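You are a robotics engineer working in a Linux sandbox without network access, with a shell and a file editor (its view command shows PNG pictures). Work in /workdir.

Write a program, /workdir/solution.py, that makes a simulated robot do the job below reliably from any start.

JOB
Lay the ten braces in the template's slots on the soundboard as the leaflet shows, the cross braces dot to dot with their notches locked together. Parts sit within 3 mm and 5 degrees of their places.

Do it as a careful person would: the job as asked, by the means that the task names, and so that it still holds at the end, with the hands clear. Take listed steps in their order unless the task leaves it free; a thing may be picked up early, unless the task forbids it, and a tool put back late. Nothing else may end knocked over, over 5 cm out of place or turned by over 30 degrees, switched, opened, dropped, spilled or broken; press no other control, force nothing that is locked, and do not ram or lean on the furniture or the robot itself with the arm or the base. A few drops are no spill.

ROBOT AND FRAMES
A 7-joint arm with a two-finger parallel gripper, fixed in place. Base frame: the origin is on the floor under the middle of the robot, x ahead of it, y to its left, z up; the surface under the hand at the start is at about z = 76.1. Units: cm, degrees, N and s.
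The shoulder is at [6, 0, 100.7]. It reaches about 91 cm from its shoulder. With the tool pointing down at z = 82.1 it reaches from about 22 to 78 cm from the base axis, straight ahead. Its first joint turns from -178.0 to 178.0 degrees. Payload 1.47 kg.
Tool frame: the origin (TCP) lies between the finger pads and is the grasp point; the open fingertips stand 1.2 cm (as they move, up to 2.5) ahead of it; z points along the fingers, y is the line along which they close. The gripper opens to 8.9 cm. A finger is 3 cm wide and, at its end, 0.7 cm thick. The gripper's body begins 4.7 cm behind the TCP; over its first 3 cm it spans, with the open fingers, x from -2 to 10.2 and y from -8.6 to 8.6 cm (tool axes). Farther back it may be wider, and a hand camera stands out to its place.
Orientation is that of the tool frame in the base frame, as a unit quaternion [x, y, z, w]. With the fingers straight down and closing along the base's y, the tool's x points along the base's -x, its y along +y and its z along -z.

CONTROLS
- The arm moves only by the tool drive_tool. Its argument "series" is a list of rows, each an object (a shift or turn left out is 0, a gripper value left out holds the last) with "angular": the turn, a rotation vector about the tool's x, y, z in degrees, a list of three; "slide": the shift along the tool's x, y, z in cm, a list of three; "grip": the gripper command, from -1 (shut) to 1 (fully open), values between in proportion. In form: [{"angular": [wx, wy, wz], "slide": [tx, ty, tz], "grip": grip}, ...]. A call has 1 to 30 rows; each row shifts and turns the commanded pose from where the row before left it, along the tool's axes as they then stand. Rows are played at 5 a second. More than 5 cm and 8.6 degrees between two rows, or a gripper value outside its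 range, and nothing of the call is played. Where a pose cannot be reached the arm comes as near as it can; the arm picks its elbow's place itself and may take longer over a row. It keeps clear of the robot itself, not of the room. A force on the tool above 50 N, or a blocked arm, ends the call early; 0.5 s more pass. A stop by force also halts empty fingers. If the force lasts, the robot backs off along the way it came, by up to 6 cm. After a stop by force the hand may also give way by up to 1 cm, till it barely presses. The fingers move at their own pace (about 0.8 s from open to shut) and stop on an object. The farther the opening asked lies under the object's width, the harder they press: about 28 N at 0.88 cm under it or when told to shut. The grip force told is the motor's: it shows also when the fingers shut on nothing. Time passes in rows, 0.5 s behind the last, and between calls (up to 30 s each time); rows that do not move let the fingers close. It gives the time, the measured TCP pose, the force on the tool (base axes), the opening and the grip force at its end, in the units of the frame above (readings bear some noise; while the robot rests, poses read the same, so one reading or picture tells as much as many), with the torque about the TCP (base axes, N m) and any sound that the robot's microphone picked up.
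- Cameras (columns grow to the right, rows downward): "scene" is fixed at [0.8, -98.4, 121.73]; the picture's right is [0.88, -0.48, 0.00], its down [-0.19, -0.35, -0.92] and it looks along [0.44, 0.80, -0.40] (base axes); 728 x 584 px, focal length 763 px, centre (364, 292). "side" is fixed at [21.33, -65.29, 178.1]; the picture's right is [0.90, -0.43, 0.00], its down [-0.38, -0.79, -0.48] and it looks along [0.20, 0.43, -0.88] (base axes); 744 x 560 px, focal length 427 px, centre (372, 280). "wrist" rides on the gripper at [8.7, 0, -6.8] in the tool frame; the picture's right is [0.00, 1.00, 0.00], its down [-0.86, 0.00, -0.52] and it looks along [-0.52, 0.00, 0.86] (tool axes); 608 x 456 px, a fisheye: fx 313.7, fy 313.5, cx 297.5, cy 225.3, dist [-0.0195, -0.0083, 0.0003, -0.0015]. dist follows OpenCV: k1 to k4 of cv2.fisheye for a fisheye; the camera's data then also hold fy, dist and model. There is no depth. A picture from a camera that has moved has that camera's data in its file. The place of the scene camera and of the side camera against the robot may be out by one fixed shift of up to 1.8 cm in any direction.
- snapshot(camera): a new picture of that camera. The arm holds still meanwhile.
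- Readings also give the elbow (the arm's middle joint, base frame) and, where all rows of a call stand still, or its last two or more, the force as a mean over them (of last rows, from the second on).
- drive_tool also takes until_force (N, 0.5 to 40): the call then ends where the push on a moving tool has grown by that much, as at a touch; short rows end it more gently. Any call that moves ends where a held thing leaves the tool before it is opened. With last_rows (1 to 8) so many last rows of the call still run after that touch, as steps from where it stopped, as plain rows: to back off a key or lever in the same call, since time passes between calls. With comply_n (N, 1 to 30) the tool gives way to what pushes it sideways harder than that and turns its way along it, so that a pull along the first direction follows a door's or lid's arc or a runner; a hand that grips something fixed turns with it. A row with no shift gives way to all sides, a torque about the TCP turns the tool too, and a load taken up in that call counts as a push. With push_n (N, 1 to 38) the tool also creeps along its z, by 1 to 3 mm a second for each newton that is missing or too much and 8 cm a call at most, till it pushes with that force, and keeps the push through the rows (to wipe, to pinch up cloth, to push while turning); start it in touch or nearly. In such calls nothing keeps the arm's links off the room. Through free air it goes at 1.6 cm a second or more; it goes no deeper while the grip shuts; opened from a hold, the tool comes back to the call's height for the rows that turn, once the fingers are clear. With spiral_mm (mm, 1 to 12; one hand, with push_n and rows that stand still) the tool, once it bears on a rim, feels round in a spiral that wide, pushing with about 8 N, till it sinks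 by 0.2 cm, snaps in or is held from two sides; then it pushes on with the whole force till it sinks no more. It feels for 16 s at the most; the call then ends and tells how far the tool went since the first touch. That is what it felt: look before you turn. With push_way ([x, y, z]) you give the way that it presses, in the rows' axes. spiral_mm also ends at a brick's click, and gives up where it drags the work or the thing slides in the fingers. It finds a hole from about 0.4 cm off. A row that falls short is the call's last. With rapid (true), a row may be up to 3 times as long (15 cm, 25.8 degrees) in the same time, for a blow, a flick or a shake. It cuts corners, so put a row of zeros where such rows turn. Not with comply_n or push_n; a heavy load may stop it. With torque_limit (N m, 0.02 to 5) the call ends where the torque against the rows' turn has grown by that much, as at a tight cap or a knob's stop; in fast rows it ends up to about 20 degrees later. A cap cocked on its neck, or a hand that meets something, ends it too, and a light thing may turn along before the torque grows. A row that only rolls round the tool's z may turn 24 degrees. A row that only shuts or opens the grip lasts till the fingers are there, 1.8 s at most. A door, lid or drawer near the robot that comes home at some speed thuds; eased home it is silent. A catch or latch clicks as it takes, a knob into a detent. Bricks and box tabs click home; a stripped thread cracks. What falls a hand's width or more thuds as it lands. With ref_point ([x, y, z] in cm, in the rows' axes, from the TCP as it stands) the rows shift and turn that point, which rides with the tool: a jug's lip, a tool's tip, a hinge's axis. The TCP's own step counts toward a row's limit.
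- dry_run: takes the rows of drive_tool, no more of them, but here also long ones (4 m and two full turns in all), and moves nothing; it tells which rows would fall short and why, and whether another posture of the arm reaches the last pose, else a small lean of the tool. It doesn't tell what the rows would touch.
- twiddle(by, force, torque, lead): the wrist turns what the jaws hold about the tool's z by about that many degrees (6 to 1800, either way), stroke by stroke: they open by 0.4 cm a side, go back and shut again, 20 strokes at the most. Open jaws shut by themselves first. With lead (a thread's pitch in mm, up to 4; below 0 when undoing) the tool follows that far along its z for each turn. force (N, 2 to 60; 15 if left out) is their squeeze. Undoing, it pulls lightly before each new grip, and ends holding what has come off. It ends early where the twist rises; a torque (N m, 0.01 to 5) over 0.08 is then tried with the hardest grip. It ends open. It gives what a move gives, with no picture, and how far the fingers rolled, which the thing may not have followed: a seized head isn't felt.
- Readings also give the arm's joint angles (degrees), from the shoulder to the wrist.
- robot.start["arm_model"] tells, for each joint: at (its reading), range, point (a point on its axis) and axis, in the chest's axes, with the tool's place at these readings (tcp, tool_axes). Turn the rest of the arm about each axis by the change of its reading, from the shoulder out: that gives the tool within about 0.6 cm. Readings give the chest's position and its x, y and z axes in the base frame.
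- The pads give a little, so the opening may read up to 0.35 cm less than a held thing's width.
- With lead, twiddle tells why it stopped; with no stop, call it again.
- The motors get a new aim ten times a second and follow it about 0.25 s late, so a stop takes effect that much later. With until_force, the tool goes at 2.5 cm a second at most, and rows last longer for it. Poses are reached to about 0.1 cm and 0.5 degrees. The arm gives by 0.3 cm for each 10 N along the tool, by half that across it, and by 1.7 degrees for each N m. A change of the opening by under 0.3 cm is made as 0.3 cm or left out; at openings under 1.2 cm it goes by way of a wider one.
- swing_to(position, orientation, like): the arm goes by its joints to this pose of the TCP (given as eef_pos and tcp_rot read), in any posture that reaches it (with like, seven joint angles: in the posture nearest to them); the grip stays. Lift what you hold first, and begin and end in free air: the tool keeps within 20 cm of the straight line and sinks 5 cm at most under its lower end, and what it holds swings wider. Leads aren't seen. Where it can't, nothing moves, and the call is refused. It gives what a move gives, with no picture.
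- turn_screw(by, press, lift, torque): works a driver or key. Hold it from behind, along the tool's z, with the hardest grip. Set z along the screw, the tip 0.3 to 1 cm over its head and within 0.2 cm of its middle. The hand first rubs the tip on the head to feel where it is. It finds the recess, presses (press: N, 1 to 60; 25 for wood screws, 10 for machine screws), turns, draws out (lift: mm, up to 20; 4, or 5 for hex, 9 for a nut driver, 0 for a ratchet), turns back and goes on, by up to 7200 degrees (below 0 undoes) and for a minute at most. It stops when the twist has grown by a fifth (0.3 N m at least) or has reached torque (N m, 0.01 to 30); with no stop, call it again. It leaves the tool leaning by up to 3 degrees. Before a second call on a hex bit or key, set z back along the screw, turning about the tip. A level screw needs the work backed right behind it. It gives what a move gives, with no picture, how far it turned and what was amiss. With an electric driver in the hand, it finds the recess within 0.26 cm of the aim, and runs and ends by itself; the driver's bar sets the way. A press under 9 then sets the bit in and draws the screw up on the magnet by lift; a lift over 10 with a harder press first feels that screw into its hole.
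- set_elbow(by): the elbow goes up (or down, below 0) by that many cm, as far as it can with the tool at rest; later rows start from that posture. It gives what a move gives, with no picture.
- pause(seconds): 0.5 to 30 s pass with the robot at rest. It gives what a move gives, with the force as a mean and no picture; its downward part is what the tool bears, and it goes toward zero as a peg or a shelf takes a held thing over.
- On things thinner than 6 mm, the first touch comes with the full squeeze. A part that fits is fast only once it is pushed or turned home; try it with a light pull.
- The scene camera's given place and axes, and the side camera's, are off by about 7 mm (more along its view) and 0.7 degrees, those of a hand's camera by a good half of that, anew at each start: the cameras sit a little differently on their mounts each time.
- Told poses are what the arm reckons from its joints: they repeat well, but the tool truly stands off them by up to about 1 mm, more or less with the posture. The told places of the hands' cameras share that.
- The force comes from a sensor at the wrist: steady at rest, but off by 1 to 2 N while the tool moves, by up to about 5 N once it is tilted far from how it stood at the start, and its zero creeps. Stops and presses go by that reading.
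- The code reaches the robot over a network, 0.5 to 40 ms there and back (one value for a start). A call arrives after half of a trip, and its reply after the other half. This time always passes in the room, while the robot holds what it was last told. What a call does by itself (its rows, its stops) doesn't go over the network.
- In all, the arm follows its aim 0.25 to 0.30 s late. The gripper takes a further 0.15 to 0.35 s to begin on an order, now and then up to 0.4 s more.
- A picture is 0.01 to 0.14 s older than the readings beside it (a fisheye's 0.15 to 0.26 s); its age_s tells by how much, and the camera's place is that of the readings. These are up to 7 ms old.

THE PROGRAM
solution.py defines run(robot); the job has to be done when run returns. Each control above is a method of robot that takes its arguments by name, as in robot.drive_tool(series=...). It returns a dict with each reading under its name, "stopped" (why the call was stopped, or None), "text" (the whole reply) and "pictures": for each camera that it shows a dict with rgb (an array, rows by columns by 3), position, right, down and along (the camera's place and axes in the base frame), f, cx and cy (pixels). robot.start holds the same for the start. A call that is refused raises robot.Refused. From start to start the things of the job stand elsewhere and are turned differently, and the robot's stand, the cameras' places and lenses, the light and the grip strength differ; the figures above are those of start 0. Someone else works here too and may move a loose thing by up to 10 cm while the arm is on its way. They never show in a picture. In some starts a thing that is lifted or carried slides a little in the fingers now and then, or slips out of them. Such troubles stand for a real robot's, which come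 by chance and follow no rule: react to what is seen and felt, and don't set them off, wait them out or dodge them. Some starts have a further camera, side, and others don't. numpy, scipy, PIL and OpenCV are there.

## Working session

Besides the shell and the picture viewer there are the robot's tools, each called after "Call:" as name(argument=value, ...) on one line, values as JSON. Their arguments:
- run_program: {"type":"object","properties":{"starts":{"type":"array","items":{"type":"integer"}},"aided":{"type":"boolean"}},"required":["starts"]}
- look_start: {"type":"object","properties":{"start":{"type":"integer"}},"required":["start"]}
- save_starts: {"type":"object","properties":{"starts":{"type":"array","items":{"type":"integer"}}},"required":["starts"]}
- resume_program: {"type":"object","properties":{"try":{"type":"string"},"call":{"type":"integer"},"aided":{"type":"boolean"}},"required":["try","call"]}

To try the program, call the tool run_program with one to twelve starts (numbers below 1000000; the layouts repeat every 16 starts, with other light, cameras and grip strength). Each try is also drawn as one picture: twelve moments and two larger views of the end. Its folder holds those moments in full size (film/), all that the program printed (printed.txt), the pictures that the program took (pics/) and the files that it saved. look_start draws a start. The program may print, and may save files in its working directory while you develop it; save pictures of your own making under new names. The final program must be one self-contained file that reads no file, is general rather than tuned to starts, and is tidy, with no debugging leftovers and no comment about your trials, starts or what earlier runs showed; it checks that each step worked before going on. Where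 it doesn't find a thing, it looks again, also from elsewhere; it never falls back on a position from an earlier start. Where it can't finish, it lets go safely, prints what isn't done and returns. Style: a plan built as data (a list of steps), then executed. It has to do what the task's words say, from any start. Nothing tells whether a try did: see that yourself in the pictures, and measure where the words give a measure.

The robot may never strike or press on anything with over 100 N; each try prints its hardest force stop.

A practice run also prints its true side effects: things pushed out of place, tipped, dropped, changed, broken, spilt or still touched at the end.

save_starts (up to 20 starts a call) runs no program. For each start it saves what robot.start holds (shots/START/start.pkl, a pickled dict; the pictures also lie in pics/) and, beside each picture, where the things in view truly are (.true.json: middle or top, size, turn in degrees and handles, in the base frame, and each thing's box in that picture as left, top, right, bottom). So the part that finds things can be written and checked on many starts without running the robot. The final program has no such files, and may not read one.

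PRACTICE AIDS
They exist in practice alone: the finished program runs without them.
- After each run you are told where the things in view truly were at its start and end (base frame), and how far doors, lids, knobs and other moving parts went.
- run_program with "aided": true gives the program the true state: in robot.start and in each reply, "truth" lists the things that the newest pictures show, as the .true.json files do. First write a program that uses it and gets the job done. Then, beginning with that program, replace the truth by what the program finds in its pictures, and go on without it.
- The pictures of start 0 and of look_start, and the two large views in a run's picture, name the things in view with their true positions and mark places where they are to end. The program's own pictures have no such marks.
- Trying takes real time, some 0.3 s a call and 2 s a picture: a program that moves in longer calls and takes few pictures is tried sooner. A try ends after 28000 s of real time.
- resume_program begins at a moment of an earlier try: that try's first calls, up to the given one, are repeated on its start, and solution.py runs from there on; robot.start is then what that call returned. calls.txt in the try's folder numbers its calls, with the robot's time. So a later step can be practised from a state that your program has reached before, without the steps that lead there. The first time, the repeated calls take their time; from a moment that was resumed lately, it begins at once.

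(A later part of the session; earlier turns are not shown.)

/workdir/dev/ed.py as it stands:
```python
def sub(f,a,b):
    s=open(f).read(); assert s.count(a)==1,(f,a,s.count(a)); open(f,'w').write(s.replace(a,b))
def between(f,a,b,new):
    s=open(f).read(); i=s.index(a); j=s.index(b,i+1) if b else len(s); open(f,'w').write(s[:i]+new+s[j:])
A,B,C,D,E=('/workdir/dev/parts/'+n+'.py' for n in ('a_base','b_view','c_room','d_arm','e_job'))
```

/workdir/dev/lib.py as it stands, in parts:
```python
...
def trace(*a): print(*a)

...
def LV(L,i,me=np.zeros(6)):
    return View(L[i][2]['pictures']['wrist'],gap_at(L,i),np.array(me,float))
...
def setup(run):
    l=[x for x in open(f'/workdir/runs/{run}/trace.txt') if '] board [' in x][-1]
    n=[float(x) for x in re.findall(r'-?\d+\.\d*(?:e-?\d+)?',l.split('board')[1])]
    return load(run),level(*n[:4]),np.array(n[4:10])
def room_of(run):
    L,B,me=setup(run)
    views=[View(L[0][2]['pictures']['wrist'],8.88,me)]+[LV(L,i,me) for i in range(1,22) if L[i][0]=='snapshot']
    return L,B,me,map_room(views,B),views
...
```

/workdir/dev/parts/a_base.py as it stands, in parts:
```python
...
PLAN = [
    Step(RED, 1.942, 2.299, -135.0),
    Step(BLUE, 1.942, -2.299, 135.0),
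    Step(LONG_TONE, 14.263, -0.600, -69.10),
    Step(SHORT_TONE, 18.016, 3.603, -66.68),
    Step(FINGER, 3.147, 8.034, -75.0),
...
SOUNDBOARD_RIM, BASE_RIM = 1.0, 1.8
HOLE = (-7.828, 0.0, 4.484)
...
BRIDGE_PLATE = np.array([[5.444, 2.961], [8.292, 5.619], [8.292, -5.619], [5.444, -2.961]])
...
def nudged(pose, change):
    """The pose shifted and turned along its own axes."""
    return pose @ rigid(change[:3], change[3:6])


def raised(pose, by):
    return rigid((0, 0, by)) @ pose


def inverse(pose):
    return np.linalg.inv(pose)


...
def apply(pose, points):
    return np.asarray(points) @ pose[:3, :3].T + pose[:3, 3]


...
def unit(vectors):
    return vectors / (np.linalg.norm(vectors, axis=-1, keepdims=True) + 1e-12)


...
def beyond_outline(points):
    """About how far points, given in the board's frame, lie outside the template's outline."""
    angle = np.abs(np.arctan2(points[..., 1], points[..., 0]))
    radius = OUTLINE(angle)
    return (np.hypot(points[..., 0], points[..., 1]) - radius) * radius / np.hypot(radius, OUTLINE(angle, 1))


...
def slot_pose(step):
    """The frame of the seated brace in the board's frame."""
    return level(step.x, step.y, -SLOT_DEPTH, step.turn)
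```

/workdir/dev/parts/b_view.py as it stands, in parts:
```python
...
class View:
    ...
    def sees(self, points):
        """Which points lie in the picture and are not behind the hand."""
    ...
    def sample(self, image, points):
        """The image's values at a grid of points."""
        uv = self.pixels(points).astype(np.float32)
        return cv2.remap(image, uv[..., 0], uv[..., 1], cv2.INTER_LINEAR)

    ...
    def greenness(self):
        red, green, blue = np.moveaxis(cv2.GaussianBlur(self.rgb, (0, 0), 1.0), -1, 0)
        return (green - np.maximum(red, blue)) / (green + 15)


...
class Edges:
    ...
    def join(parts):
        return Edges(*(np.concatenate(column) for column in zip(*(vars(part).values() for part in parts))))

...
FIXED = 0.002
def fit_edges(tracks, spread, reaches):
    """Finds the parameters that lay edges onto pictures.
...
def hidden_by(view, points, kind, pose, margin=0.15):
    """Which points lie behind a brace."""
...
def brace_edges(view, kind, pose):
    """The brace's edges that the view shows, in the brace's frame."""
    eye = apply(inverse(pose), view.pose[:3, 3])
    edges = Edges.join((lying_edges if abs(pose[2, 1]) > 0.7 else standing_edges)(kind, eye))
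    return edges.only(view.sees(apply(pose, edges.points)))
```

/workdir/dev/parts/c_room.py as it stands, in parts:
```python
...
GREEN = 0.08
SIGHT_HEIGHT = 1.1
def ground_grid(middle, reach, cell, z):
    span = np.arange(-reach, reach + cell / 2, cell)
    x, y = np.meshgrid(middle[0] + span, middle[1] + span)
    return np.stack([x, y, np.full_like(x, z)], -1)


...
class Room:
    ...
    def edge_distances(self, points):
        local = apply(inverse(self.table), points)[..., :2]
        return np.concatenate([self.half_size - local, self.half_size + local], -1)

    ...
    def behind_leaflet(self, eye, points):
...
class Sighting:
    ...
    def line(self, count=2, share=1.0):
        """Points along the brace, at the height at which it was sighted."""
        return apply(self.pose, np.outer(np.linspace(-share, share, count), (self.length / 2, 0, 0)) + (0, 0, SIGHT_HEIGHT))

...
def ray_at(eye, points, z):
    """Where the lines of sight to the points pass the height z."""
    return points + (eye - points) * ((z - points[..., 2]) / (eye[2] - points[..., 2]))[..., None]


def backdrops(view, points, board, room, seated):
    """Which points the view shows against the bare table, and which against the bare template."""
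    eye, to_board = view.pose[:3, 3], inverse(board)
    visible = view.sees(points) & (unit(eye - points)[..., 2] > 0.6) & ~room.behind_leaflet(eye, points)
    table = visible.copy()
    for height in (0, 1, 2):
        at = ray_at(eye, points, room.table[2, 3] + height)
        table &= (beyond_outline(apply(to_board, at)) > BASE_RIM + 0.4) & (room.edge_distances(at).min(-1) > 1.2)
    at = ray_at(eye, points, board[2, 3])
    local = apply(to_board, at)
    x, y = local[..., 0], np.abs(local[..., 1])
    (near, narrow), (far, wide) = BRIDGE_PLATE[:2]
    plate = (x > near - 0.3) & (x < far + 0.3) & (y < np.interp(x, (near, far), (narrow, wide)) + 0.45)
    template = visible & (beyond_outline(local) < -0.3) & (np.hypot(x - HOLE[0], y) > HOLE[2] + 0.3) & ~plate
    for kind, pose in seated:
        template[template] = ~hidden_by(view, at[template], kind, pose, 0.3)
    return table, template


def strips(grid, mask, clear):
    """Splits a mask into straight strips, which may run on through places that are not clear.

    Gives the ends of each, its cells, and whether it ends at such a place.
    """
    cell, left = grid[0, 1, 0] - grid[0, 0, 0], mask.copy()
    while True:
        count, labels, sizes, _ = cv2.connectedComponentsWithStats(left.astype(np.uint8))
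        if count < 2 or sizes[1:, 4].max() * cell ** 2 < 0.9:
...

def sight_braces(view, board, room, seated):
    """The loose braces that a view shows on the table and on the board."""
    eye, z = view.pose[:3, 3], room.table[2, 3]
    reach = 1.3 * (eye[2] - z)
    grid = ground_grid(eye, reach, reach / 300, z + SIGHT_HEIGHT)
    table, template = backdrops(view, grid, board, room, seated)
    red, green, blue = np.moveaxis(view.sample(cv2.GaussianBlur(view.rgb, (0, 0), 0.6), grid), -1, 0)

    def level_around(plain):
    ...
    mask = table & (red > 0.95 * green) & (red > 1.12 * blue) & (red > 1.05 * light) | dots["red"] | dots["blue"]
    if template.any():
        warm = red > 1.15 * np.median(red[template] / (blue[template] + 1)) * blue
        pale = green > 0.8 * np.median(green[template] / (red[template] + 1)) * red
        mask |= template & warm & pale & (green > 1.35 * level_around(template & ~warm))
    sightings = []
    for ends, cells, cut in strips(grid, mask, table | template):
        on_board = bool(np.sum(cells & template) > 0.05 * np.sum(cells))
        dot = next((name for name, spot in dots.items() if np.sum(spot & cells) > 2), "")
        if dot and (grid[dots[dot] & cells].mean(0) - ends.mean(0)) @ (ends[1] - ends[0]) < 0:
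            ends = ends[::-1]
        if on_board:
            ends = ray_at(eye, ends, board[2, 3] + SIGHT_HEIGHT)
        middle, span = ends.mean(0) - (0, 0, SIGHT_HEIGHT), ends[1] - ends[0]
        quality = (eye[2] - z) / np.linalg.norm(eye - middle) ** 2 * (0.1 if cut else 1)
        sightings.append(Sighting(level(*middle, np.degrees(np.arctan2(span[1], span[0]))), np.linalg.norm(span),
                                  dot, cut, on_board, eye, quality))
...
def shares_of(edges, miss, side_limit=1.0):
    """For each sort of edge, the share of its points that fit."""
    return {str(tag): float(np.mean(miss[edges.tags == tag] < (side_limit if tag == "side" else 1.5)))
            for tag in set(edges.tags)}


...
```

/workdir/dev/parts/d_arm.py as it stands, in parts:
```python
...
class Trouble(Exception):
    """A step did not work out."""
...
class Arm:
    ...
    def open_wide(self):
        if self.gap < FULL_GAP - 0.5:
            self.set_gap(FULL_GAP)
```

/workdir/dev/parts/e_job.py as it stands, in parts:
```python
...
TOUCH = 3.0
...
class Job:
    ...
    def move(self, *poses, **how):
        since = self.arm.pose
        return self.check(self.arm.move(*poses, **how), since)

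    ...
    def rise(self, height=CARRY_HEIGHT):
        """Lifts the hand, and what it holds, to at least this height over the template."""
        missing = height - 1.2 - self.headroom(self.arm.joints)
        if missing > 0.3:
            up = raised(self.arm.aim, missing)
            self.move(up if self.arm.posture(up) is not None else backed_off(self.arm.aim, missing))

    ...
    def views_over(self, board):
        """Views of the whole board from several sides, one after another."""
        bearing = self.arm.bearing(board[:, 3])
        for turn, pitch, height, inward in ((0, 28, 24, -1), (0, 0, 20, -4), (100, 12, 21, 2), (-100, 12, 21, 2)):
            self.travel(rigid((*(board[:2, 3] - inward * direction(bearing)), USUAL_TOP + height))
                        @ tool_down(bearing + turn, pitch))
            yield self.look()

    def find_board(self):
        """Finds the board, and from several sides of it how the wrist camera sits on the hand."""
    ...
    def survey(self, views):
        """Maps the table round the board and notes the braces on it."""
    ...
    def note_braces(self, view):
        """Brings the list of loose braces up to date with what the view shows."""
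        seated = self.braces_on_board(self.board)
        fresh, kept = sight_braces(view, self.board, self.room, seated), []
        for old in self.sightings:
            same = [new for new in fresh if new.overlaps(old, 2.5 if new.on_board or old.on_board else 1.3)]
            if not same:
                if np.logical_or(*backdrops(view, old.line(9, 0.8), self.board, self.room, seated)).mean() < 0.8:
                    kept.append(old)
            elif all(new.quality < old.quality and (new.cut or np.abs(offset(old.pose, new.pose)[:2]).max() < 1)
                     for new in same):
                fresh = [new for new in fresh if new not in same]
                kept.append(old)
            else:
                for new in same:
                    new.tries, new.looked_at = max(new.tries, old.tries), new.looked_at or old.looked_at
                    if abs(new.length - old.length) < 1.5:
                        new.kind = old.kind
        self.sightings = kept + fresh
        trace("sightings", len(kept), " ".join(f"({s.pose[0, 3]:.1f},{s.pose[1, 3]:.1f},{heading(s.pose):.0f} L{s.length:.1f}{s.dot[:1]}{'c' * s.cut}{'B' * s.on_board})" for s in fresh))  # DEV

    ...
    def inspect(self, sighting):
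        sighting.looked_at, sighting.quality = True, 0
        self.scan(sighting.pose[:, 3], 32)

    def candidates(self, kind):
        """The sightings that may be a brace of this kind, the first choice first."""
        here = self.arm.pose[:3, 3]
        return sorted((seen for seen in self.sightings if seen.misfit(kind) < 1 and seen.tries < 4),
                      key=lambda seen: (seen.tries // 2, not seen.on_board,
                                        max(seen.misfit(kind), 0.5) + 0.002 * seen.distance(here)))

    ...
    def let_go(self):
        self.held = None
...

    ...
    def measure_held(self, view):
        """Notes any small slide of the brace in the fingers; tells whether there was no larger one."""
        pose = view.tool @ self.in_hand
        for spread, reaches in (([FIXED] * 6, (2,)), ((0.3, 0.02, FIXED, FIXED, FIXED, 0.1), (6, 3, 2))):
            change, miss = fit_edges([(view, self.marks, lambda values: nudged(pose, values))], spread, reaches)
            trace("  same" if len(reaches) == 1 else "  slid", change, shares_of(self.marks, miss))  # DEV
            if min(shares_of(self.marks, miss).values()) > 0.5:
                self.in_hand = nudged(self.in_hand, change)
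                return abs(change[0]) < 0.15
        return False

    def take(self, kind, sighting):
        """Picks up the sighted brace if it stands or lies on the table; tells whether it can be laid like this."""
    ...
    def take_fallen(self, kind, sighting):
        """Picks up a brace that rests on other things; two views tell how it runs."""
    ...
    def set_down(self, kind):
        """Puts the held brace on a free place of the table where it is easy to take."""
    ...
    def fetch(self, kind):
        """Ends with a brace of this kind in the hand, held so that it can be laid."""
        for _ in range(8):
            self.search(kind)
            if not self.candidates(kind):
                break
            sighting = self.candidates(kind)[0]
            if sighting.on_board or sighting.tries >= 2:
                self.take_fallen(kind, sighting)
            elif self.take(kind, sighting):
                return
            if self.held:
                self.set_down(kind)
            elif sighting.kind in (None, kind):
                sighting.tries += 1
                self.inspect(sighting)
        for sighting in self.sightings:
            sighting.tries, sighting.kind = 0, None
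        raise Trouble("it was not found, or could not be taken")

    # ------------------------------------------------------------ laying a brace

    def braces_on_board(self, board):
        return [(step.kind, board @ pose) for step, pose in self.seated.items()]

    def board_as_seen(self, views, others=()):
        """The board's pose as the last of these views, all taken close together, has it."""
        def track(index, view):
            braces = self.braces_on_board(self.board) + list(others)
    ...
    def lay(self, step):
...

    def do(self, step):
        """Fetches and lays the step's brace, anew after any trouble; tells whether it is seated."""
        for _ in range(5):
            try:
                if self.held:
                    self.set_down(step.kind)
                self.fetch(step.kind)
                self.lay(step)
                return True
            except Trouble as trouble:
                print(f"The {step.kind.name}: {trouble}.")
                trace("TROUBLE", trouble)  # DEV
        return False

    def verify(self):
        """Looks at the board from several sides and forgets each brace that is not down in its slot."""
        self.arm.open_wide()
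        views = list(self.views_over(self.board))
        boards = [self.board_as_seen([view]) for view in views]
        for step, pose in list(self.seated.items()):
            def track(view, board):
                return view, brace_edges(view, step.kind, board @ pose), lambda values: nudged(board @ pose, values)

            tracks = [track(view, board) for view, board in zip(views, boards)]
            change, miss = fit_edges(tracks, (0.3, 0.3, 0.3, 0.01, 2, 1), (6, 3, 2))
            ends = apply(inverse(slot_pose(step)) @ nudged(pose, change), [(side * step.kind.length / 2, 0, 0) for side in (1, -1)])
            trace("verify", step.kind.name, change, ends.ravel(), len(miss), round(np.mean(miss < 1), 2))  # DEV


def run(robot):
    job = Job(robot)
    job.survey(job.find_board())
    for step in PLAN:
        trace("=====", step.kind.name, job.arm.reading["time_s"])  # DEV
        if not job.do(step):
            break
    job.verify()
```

View /tmp/a.png

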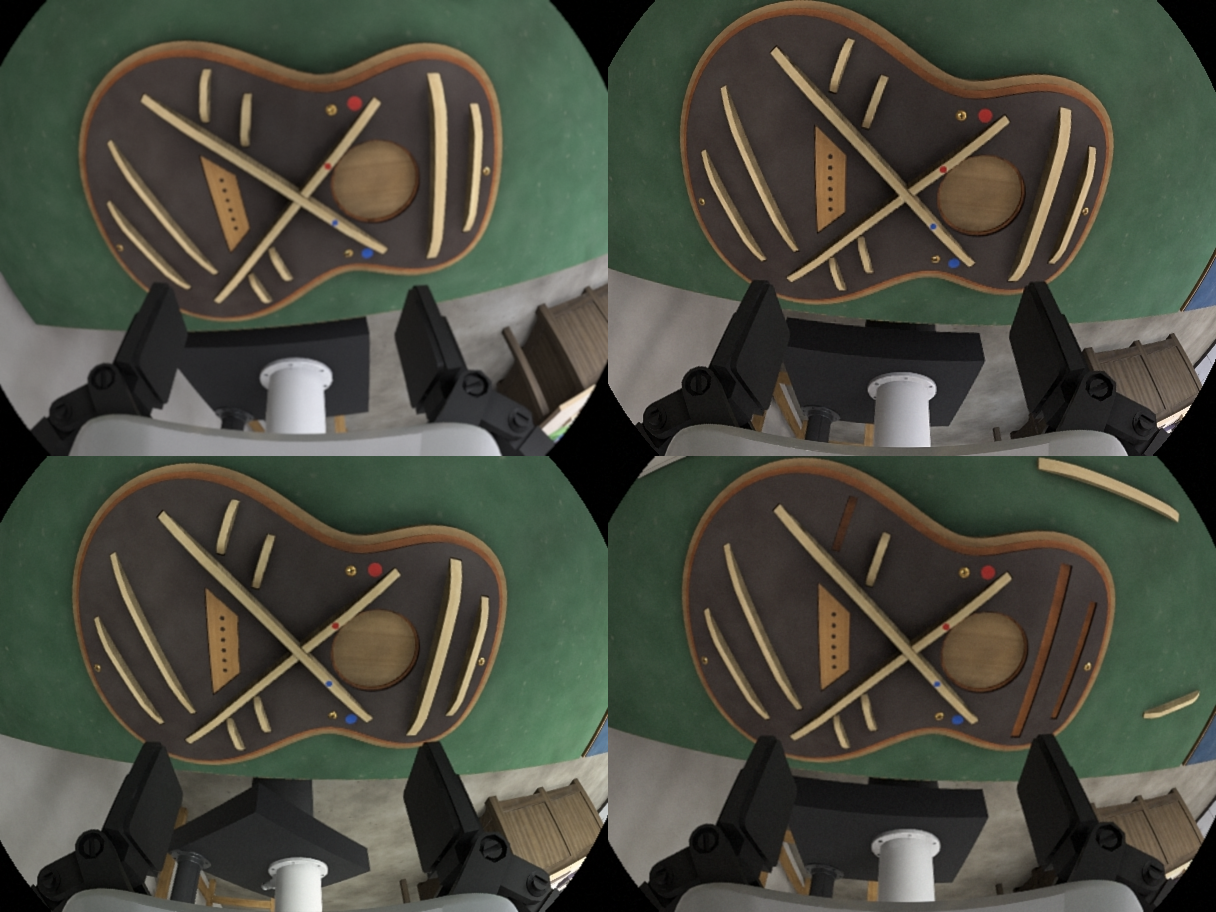

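```bash
cd /workdir && cat > /tmp/v.py <<'E'
exec(open('/workdir/dev/lib.py').read())
import collections
R=collections.defaultdict(list)
for run in ('017_start15','017_start3','017_start6','017_start1','017_start4','017_start12','015_start7','015_start8','015_start9','015_start10','015_start11','015_start13'):
    L,B,me=setup(run); idx=[i for i,x in enumerate(L) if x[0]=='snapshot']
    for i in idx[-4:]:
        v=LV(L,i,me); img=cv2.GaussianBlur(v.rgb,(0,0),0.6)
        def col(p):
            p=apply(B,p); p=p[v.sees(p)]
            return v.sample(img,p[None])[0] if len(p) else np.zeros((0,3))
        g=ground_grid((0,0),25,0.3,0).reshape(-1,3)
        seated=[(s.kind,B@slot_pose(s)) for s in PLAN]
        def free(p):
            w=apply(B,p); k=np.ones(len(p),bool)
            for kind,pose in seated: k&=~hidden_by(v,w,kind,pose,0.3)
            return p[k]
        x,y=g[:,0],np.abs(g[:,1]); out=beyond_outline(g)
        plate=(x>5.7)&(x<8)&(y<2.9); hole=np.hypot(x-HOLE[0],y)<HOLE[2]-0.8
        T=np.median(col(free(g[out<-0.5])),0)
        regs={'hole':col(free(g[hole]-(0,0,0.5))),'plate':col(free(g[plate])),'rim':col(free(g[(out>0.3)&(out<0.8)]-(0,0,0.5))),'base':col(free(g[(out>1.2)&(out<1.6)]-(0,0,0.8))),
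          'brace':col(np.concatenate([apply(slot_pose(s),np.outer(np.linspace(-1,1,9),(s.kind.length/2-s.kind.taper-0.3,0,0))+(0,0,s.kind.height)) for s in PLAN[2:]]))}
        for k,c in regs.items():
            c=c/T; f=np.c_[c[:,1]/c[:,0],c[:,2]/c[:,1],c[:,1],c[:,2]]
            R[k].append(np.percentile(f,[5,50,95],axis=0))
for k,v in R.items():
    v=np.array(v); print(k); 
    for j,n in enumerate(('g/r','b/g','g','b')): print('   ',n,'p5 min/med',v[:,0,j].min().round(2),np.median(v[:,0,j]).round(2),'| med range',v[:,1,j].min().round(2),v[:,1,j].max().round(2),'| p95 med/max',np.median(v[:,2,j]).round(2),v[:,2,j].max().round(2))
E
python3 /tmp/v.py
```

```text
hole
    g/r p5 min/med 0.88 0.9 | med range 0.9 0.93 | p95 med/max 0.93 0.95
    b/g p5 min/med 0.72 0.74 | med range 0.74 0.77 | p95 med/max 0.78 0.79
    g p5 min/med 1.32 1.57 | med range 1.52 2.35 | p95 med/max 2.0 2.61
    b p5 min/med 1.01 1.17 | med range 1.15 1.79 | p95 med/max 1.51 2.01
plate
    g/r p5 min/med 0.8 0.83 | med range 0.83 0.87 | p95 med/max 0.86 0.88
    b/g p5 min/med 0.6 0.64 | med range 0.64 0.68 | p95 med/max 0.69 0.74
    g p5 min/med 1.17 1.44 | med range 1.76 2.26 | p95 med/max 2.21 2.41
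    b p5 min/med 0.74 0.94 | med range 1.16 1.53 | p95 med/max 1.46 1.65
rim
    g/r p5 min/med 0.69 0.71 | med range 0.75 0.79 | p95 med/max 0.87 0.92
    b/g p5 min/med 0.63 0.66 | med range 0.71 0.75 | p95 med/max 0.89 0.94
    g p5 min/med 0.92 1.04 | med range 1.26 1.51 | p95 med/max 1.84 2.32
    b p5 min/med 0.71 0.8 | med range 0.93 1.08 | p95 med/max 1.39 1.8
base
    g/r p5 min/med 0.85 0.87 | med range 0.92 0.95 | p95 med/max 1.06 1.12
    b/g p5 min/med 0.72 0.73 | med range 0.75 0.77 | p95 med/max 0.79 0.81
    g p5 min/med 1.29 1.45 | med range 1.64 2.02 | p95 med/max 2.34 2.82
    b p5 min/med 0.99 1.1 | med range 1.27 1.54 | p95 med/max 1.8 2.19
brace
    g/r p5 min/med 0.98 1.0 | med range 0.99 1.02 | p95 med/max 1.02 1.04
    b/g p5 min/med 0.78 0.8 | med range 0.8 0.83 | p95 med/max 0.84 0.85
    g p5 min/med 2.55 2.83 | med range 3.04 3.35 | p95 med/max 3.63 4.53
    b p5 min/med 2.0 2.28 | med range 2.49 2.73 | p95 med/max 3.06 3.82
```

```bash
cd /workdir && cat > /tmp/e.py <<'E'
exec(open('/workdir/dev/ed.py').read())
between(C,"def backdrops","def strips",'''def backdrops(view, points, board, room, seated):
    """Which points the view shows against the bare table, against the bare board, and against its dark template."""
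    eye, to_board = view.pose[:3, 3], inverse(board)
    visible = view.sees(points) & (unit(eye - points)[..., 2] > 0.6) & ~room.behind_leaflet(eye, points)
    table = visible.copy()
    for height in (0, 1, 2):
        at = ray_at(eye, points, room.table[2, 3] + height)
        table &= (beyond_outline(apply(to_board, at)) > BASE_RIM + 0.4) & (room.edge_distances(at).min(-1) > 1.2)
    on_board = visible & (beyond_outline(apply(to_board, ray_at(eye, points, board[2, 3] - 0.8))) < BASE_RIM - 0.4)
    at = ray_at(eye, points, board[2, 3])
    for kind, pose in seated:
        on_board[on_board] = ~hidden_by(view, at[on_board], kind, pose, 0.3)
    local = apply(to_board, at)
    x, y = local[..., 0], np.abs(local[..., 1])
    (near, narrow), (far, wide) = BRIDGE_PLATE[:2]
    plate = (x > near - 0.3) & (x < far + 0.3) & (y < np.interp(x, (near, far), (narrow, wide)) + 0.45)
    hole = np.hypot(x - HOLE[0], y) < HOLE[2] + 0.3
    return table, on_board, on_board & (beyond_outline(local) < -0.3) & ~hole & ~plate


''')
between(C,"def sight_braces","        dot = next(",'''def brace_colours(view, grid, table, board, template):
    """Which cells of the grid have the colour of a brace, and which that of either dot."""
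    red, green, blue = np.moveaxis(view.sample(cv2.GaussianBlur(view.rgb, (0, 0), 0.6), grid), -1, 0)

    def light_on(plain):
        plain = plain.astype(np.float32)
        return cv2.blur(green * plain, (61, 61)) / (cv2.blur(plain, (61, 61)) + 1e-4)

    light = light_on(table & (view.sample(view.greenness(), grid) > GREEN))
    dots = {"red": table & (red > 1.6 * green + 10), "blue": table & (blue > 1.15 * np.maximum(red, green) + 10)}
    wood = table & (red > 0.95 * green) & (red > 1.12 * blue) & (red > 1.05 * light) | dots["red"] | dots["blue"]
    if template.sum() > 200:
        warm = red > 1.15 * np.median(red[template] / (blue[template] + 1)) * blue
        paleness = green / (red + 1) / np.median(green[template] / (red[template] + 1))
        brightness = green / (light_on(template & ~warm) + 1)
        on_wood = board & warm & (paleness > 0.965) & (brightness > 2.2)
        wood |= template & warm & (paleness > 0.8) & (brightness > 1.35)
        wood |= cv2.morphologyEx(on_wood.astype(np.uint8), cv2.MORPH_OPEN, np.ones((3, 3))) > 0
    return wood, dots


def sight_braces(view, board, room, seated):
    """The loose braces that a view shows on the table and on the board."""
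    eye, z = view.pose[:3, 3], room.table[2, 3]
    reach = 1.3 * (eye[2] - z)
    grid = ground_grid(eye, reach, reach / 300, z + SIGHT_HEIGHT)
    over_table, over_board, over_template = backdrops(view, grid, board, room, seated)
    wood, dots = brace_colours(view, grid, over_table, over_board, over_template)
    sightings = []
    for ends, cells, cut in strips(grid, wood, over_table | over_board):
        on_board = bool(np.sum(cells & over_board) > 0.05 * np.sum(cells))
''')
between(E,"            if not same:\n                if np.logical_or","            elif all(new",'''            if not same:
                over_table, over_board, _ = backdrops(view, old.line(9, 0.8), self.board, self.room, seated)
                if np.mean(over_table | over_board) < 0.8:
                    kept.append(old)
''')
between(E,"            sighting = self.candidates(kind)[0]\n","    # ------------------------------------------------------------ laying",'''            sighting = self.candidates(kind)[0]
            sighting.tries += 1
            if sighting.on_board or sighting.tries > 2:
                self.take_fallen(kind, sighting)
            elif self.take(kind, sighting):
                return
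            if self.held:
                self.set_down(kind)
            elif sighting.kind in (None, kind):
                self.inspect(sighting)
        for sighting in self.sightings:
            sighting.tries, sighting.kind = 0, None
        raise Trouble("it was not found, or could not be taken")

''')
sub(E,"min(shares_of(self.marks, miss).values()) > 0.5","min(shares_of(self.marks, miss).values(), default=0) > 0.5")
between(E,"    def do(self, step):",None,'''    def do(self, step):
        """Fetches and lays the step's brace, anew after any trouble."""
        for sighting in self.sightings:
            sighting.tries = 0
        trace("=====", step.kind.name, self.arm.reading["time_s"])  # DEV
        for _ in range(6):
            try:
                if self.held:
                    self.set_down(step.kind)
                self.fetch(step.kind)
                self.lay(step)
                return
            except Trouble as trouble:
                print(f"The {step.kind.name}: {trouble}.")
                trace("TROUBLE", trouble)  # DEV
        raise Trouble(f"the {step.kind.name} could not be laid")

    # ------------------------------------------------------------ ending

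    def verify(self):
        """Looks at the board from several sides and forgets each brace that is no longer in its slot."""
        self.rise()
        self.arm.open_wide()
        views = list(self.views_over(self.board))
        boards = [self.board_as_seen([view]) for view in views]
        for step, pose in list(self.seated.items()):
            def track(view, seat):
                return view, brace_edges(view, step.kind, seat), lambda values: nudged(seat, values)

            tracks = [track(view, board @ pose) for view, board in zip(views, boards)]
            change, miss = fit_edges(tracks, (0.3, 0.3, 0.3, FIXED, 2, 1), (6, 3, 2))
            trace("verify", step.kind.name, change, len(miss), round(np.mean(miss < 1.5), 2))  # DEV
            if np.mean(miss < 1.5) < 0.7 or np.any(np.abs(change[:3]) > (0.4, 0.3, 0.7)):
                print(f"The {step.kind.name} is no longer in its slot.")
                self.lost_at = (self.board @ pose)[:3, 3]
                del self.seated[step]

    def withdraw(self):
        """Puts down what the hand still holds and takes the hand out of the way."""
        try:
            if self.held:
                self.set_down(self.held)
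        except Trouble:
            self.arm.move(raised(self.arm.aim, self.room.table[2, 3] - self.arm.aim[2, 3]), step=0.4, force=TOUCH)
            self.let_go()
        self.rise(10)


def run(robot):
    job = Job(robot)
    try:
        job.survey(job.find_board())
        for _ in range(3):
            for step in PLAN:
                if step not in job.seated:
                    job.do(step)
            job.verify()
            if len(job.seated) == len(PLAN):
                break
    except (Trouble, robot.Refused) as trouble:
        print(f"Stopping: {trouble}.")
    job.withdraw()
    missing = [step.kind.name for step in PLAN if step not in job.seated]
    print("Not laid: " + ", ".join(missing) + "." if missing else "All ten braces sit in their slots.")
''')
E
python3 /tmp/e.py; cat > /tmp/v.py <<'E'
exec(open('/workdir/dev/lib.py').read())
run='015_start14'
L,B,me,room,views=room_of(run); idx=[i for i,x in enumerate(L) if x[0]=='snapshot']
vs=[LV(L,i,me) for i in idx[-4:]]
for step in PLAN:
    seat=B@slot_pose(step)
    tracks=[(v,brace_edges(v,step.kind,seat),lambda values: nudged(seat,values)) for v in vs]
    change,miss=fit_edges(tracks,(0.3,0.3,0.3,FIXED,2,1),(6,3,2)); print(step.kind.name,change,np.mean(miss<1.5).round(2))
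# false sightings on boards
n=0
for run in ('017_start15','017_start3','017_start6','017_start1','017_start4','017_start12','015_start7','015_start8','015_start9','015_start10'):
    L,B,me,room,views=room_of(run); idx=[i for i,x in enumerate(L) if x[0]=='snapshot']
    for v,seated in [(v,[]) for v in views]+[(LV(L,i,me),[(s.kind,B@slot_pose(s)) for s in PLAN]) for i in idx[-4:]]:
        for s in sight_braces(v,B,room,seated):
            if s.on_board: print(run,len(seated),apply(inverse(B),s.pose[:3,3]),s.length,s.cut)
E
python3 /tmp/v.py; grep -n "slipped\|fallen\|sightings" runs/015_start14/trace.txt | cut -c1-140 | sed -n 8,22p
```

```text
red-dotted cross brace [-0.057 -0.004  0.043 -0.     0.047  0.019] 1.0
blue-dotted cross brace [ 0.039 -0.054  0.047  0.     0.111 -0.163] 1.0
long tone bar [ 0.105  0.004  0.122  0.    -0.155 -0.305] 1.0
short tone bar [ 0.063 -0.028  0.107  0.    -0.091  0.197] 1.0
finger brace [ 0.092  0.035  0.069 -0.    -1.373 -0.872] 0.97
finger brace [ 0.017  0.021  0.074  0.    -0.819 -0.305] 0.97
finger brace [-0.043 -0.026  0.093 -0.     0.135  0.22 ] 1.0
finger brace [-0.369  0.    -0.969 -0.     0.647 -0.577] 0.81
wide transverse brace [ 0.12  -0.201 -1.143  0.    -0.639 -0.18 ] 0.62
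narrow transverse brace [-0.294 -0.175 -1.206  0.    -1.33  -1.351] 0.71
017_start15 10 [-19.491  -0.773   0.   ] 4.150406083902999 True
13:[21|7] sightings 5 (41.4,-39.6,110 L14.4) (55.3,-33.0,147 L14.4) (34.6,-34.1,116 L4.9) (38.8,-25.5,92 L4.7) (31.7,-18.6,136 L5.1)
137:[210|61] sightings 1 (41.3,-39.5,110 L14.3) (34.4,-33.9,115 L4.8) (38.7,-25.4,90 L4.7)
156:[245|70] sightings 1 (41.4,-39.6,110 L14.3) (34.4,-34.0,115 L4.7)
161:[257|73] sightings 1 (41.4,-39.6,110 L14.3) (34.4,-34.1,116 L4.8)
163:[261|74] sightings 3 
164:[264|75] sightings 3 
165:[267|76] sightings 2 (66.9,-16.7,93 L20.2)
166:[270|77] sightings 3 
167:[273|78] sightings 3 
168:[276|79] sightings 3 
169:[279|80] sightings 3 
170:[282|81] sightings 3 
171:[285|82] sightings 3 
172:[288|83] sightings 3 
173:[291|84] sightings 3 
```

```bash
cd /workdir; ls dev dev/parts; cat dev/build.sh; wc -l dev/parts/*; cat dev/parts/a_base.py
```

```text
dev:
ba.pkl
ba.py
ba2.py
ba3.pkl
ba3.py
bias.py
boards.pkl
build.sh
downs.py
ed.py
g.py
harness.py
lib.py
parts
rep.sh
tr.sh
x_common.py
x_push.py
x_tip.py

dev/parts:
a_base.py
b_view.py
c_room.py
d_arm.py
e_job.py
#!/bin/bash
cd /workdir
if [ "$1" = final ]; then cat dev/parts/*.py | grep -v '# DEV$' > solution.py; else cat dev/parts/*.py $1 dev/harness.py > solution.py; fi
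python3 -m py_compile solution.py && wc -l solution.py
  168 dev/parts/a_base.py
  272 dev/parts/b_view.py
  346 dev/parts/c_room.py
  147 dev/parts/d_arm.py
  717 dev/parts/e_job.py
 1650 total
"""Lays the ten braces into the slots of the soundboard's template.

Lengths are in cm, angles in degrees, poses are 4 x 4 matrices. A brace's frame has its origin
in the middle of its foot, x along it (toward the dot, if it has one) and z up. The board's frame
lies in the template's top, with x toward the tail and y toward the blue dot.
"""
from dataclasses import dataclass, replace
from itertools import product

import cv2
import numpy as np
from scipy.interpolate import CubicSpline
from scipy.ndimage import gaussian_filter1d
from scipy.spatial.transform import Rotation

# ---------------------------------------------------------------- the parts


@dataclass(frozen=True)
class Kind:
    """A brace's shape: a flat top between two tapers."""
    name: str
    length: float
    width: float
    height: float
    taper: float
    end_height: float
    dot: str = ""

    def profile(self):
        """The corners (x, z) of the top, from one end to the other."""
        share, rise = np.array([0, 0.435, 1]), np.array([0, 0.585, 1])
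        x = self.length / 2 - self.taper * share
        z = self.end_height + (self.height - self.end_height) * rise
        return np.r_[-x, x[::-1]], np.r_[z, z[::-1]]

    @property
    def upright(self):
        return self.height > self.width

    def on_its_side(self):
        """The shape that the fingers meet when the brace lies on its side."""
        return replace(self, width=self.height, height=self.width, dot="")


RED = Kind("red-dotted cross brace", 29.5, 0.8, 1.6, 6.0, 0.48, "red")
BLUE = Kind("blue-dotted cross brace", 29.5, 0.8, 1.6, 6.0, 0.48, "blue")
LONG_TONE = Kind("long tone bar", 19.05, 0.65, 1.44, 4.5, 0.45)
SHORT_TONE = Kind("short tone bar", 14.4, 0.65, 1.44, 3.45, 0.45)
FINGER = Kind("finger brace", 4.8, 0.65, 1.35, 1.2, 0.48)
WIDE = Kind("wide transverse brace", 20.4, 1.2, 1.7, 3.45, 0.51)
NARROW = Kind("narrow transverse brace", 14.4, 0.9, 1.5, 2.8, 0.5)
KINDS = (RED, BLUE, LONG_TONE, SHORT_TONE, FINGER, WIDE, NARROW)
NOTCH_AT, DOT_AT, DOT_RADIUS, DOT_RISE = 3.25, 7.43, 0.315, 0.05


@dataclass(frozen=True)
class Step:
    """One brace and its slot, given by its middle and direction in the board's frame."""
    kind: Kind
    x: float
    y: float
    turn: float


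PLAN = [
    Step(RED, 1.942, 2.299, -135.0),
    Step(BLUE, 1.942, -2.299, 135.0),
    Step(LONG_TONE, 14.263, -0.600, -69.10),
    Step(SHORT_TONE, 18.016, 3.603, -66.68),
    Step(FINGER, 3.147, 8.034, -75.0),
    Step(FINGER, 6.194, 11.072, -75.0),
    Step(FINGER, 3.147, -8.034, 75.0),
    Step(FINGER, 6.194, -11.072, 75.0),
    Step(WIDE, -14.074, 0.0, 90.0),
    Step(NARROW, -18.274, 0.0, 90.0),
]

SLOT_DEPTH, SLOT_PLAY_ALONG, SLOT_PLAY_ACROSS = 0.5, 0.21, 0.11
BOARD_HEIGHT, USUAL_TOP = 2.6, 76.6
SOUNDBOARD_RIM, BASE_RIM = 1.0, 1.8
HOLE = (-7.828, 0.0, 4.484)
BOARD_DOTS = {"red": (-6.468, -8.029, 0.615), "blue": (-6.468, 8.029, 0.615)}
BRIDGE_PLATE = np.array([[5.444, 2.961], [8.292, 5.619], [8.292, -5.619], [5.444, -2.961]])
OUTLINE = CubicSpline(np.linspace(0, np.pi, 37), [
    23.43, 23.46, 23.52, 23.54, 23.50, 23.35, 23.08, 22.70, 22.13, 21.35, 20.39, 19.23, 17.89,
    16.44, 14.97, 13.56, 12.40, 11.51, 10.82, 10.35, 10.06, 9.92, 9.96, 10.21, 10.75, 11.74,
    13.43, 15.74, 17.94, 19.57, 20.70, 21.27, 21.37, 21.26, 21.14, 21.06, 21.05], bc_type="clamped")
LEAFLET_WIDTH, LEAFLET_DEPTH, LEAFLET_HEIGHT, LEAFLET_LEAN = 42.0, 19.3, 26.5, 30.0

# ---------------------------------------------------------------- poses


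def rigid(shift=(0, 0, 0), turn=(0, 0, 0)):
    pose = np.eye(4)
    pose[:3, :3] = cv2.Rodrigues(np.radians(np.array(turn, float)))[0]
    pose[:3, 3] = shift
    return pose


def level(x, y, z, turn):
    return rigid((x, y, z), (0, 0, turn))


def nudged(pose, change):
    """The pose shifted and turned along its own axes."""
    return pose @ rigid(change[:3], change[3:6])


def raised(pose, by):
    return rigid((0, 0, by)) @ pose


def inverse(pose):
    return np.linalg.inv(pose)


def offset(start, end):
    """The shift and turn, along the axes of start, that lead to end."""
    step = inverse(start) @ end
    return np.r_[step[:3, 3], Rotation.from_matrix(step[:3, :3]).as_rotvec(degrees=True)]


def apply(pose, points):
    return np.asarray(points) @ pose[:3, :3].T + pose[:3, 3]


def heading(pose):
    return np.degrees(np.arctan2(pose[1, 0], pose[0, 0]))


def wrapped(angle):
    return (angle + 180) % 360 - 180


def direction(angle):
    return np.array([np.cos(np.radians(angle)), np.sin(np.radians(angle))])


def unit(vectors):
    return vectors / (np.linalg.norm(vectors, axis=-1, keepdims=True) + 1e-12)


def outline(grow=0.0, count=240):
    """Points round the template and their outward normals."""
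    angle = np.linspace(-np.pi, np.pi, count, endpoint=False)
    radius, slope = OUTLINE(np.abs(angle))[:, None], (OUTLINE(np.abs(angle), 1) * np.sign(angle))[:, None]
    radial = np.c_[np.cos(angle), np.sin(angle)]
    normal = unit(radial * radius - radial[:, ::-1] * [-1, 1] * slope)
    return radial * radius + grow * normal, normal


def beyond_outline(points):
    """About how far points, given in the board's frame, lie outside the template's outline."""
    angle = np.abs(np.arctan2(points[..., 1], points[..., 0]))
    radius = OUTLINE(angle)
    return (np.hypot(points[..., 0], points[..., 1]) - radius) * radius / np.hypot(radius, OUTLINE(angle, 1))


def toppling(kind, way):
    """The frame of a brace that lies on its side, in the frame of the shape that it then has."""
    return rigid((0, way * kind.height / 2, kind.width / 2), (90 * way, 0, 0))


def slot_pose(step):
    """The frame of the seated brace in the board's frame."""
    return level(step.x, step.y, -SLOT_DEPTH, step.turn)
```

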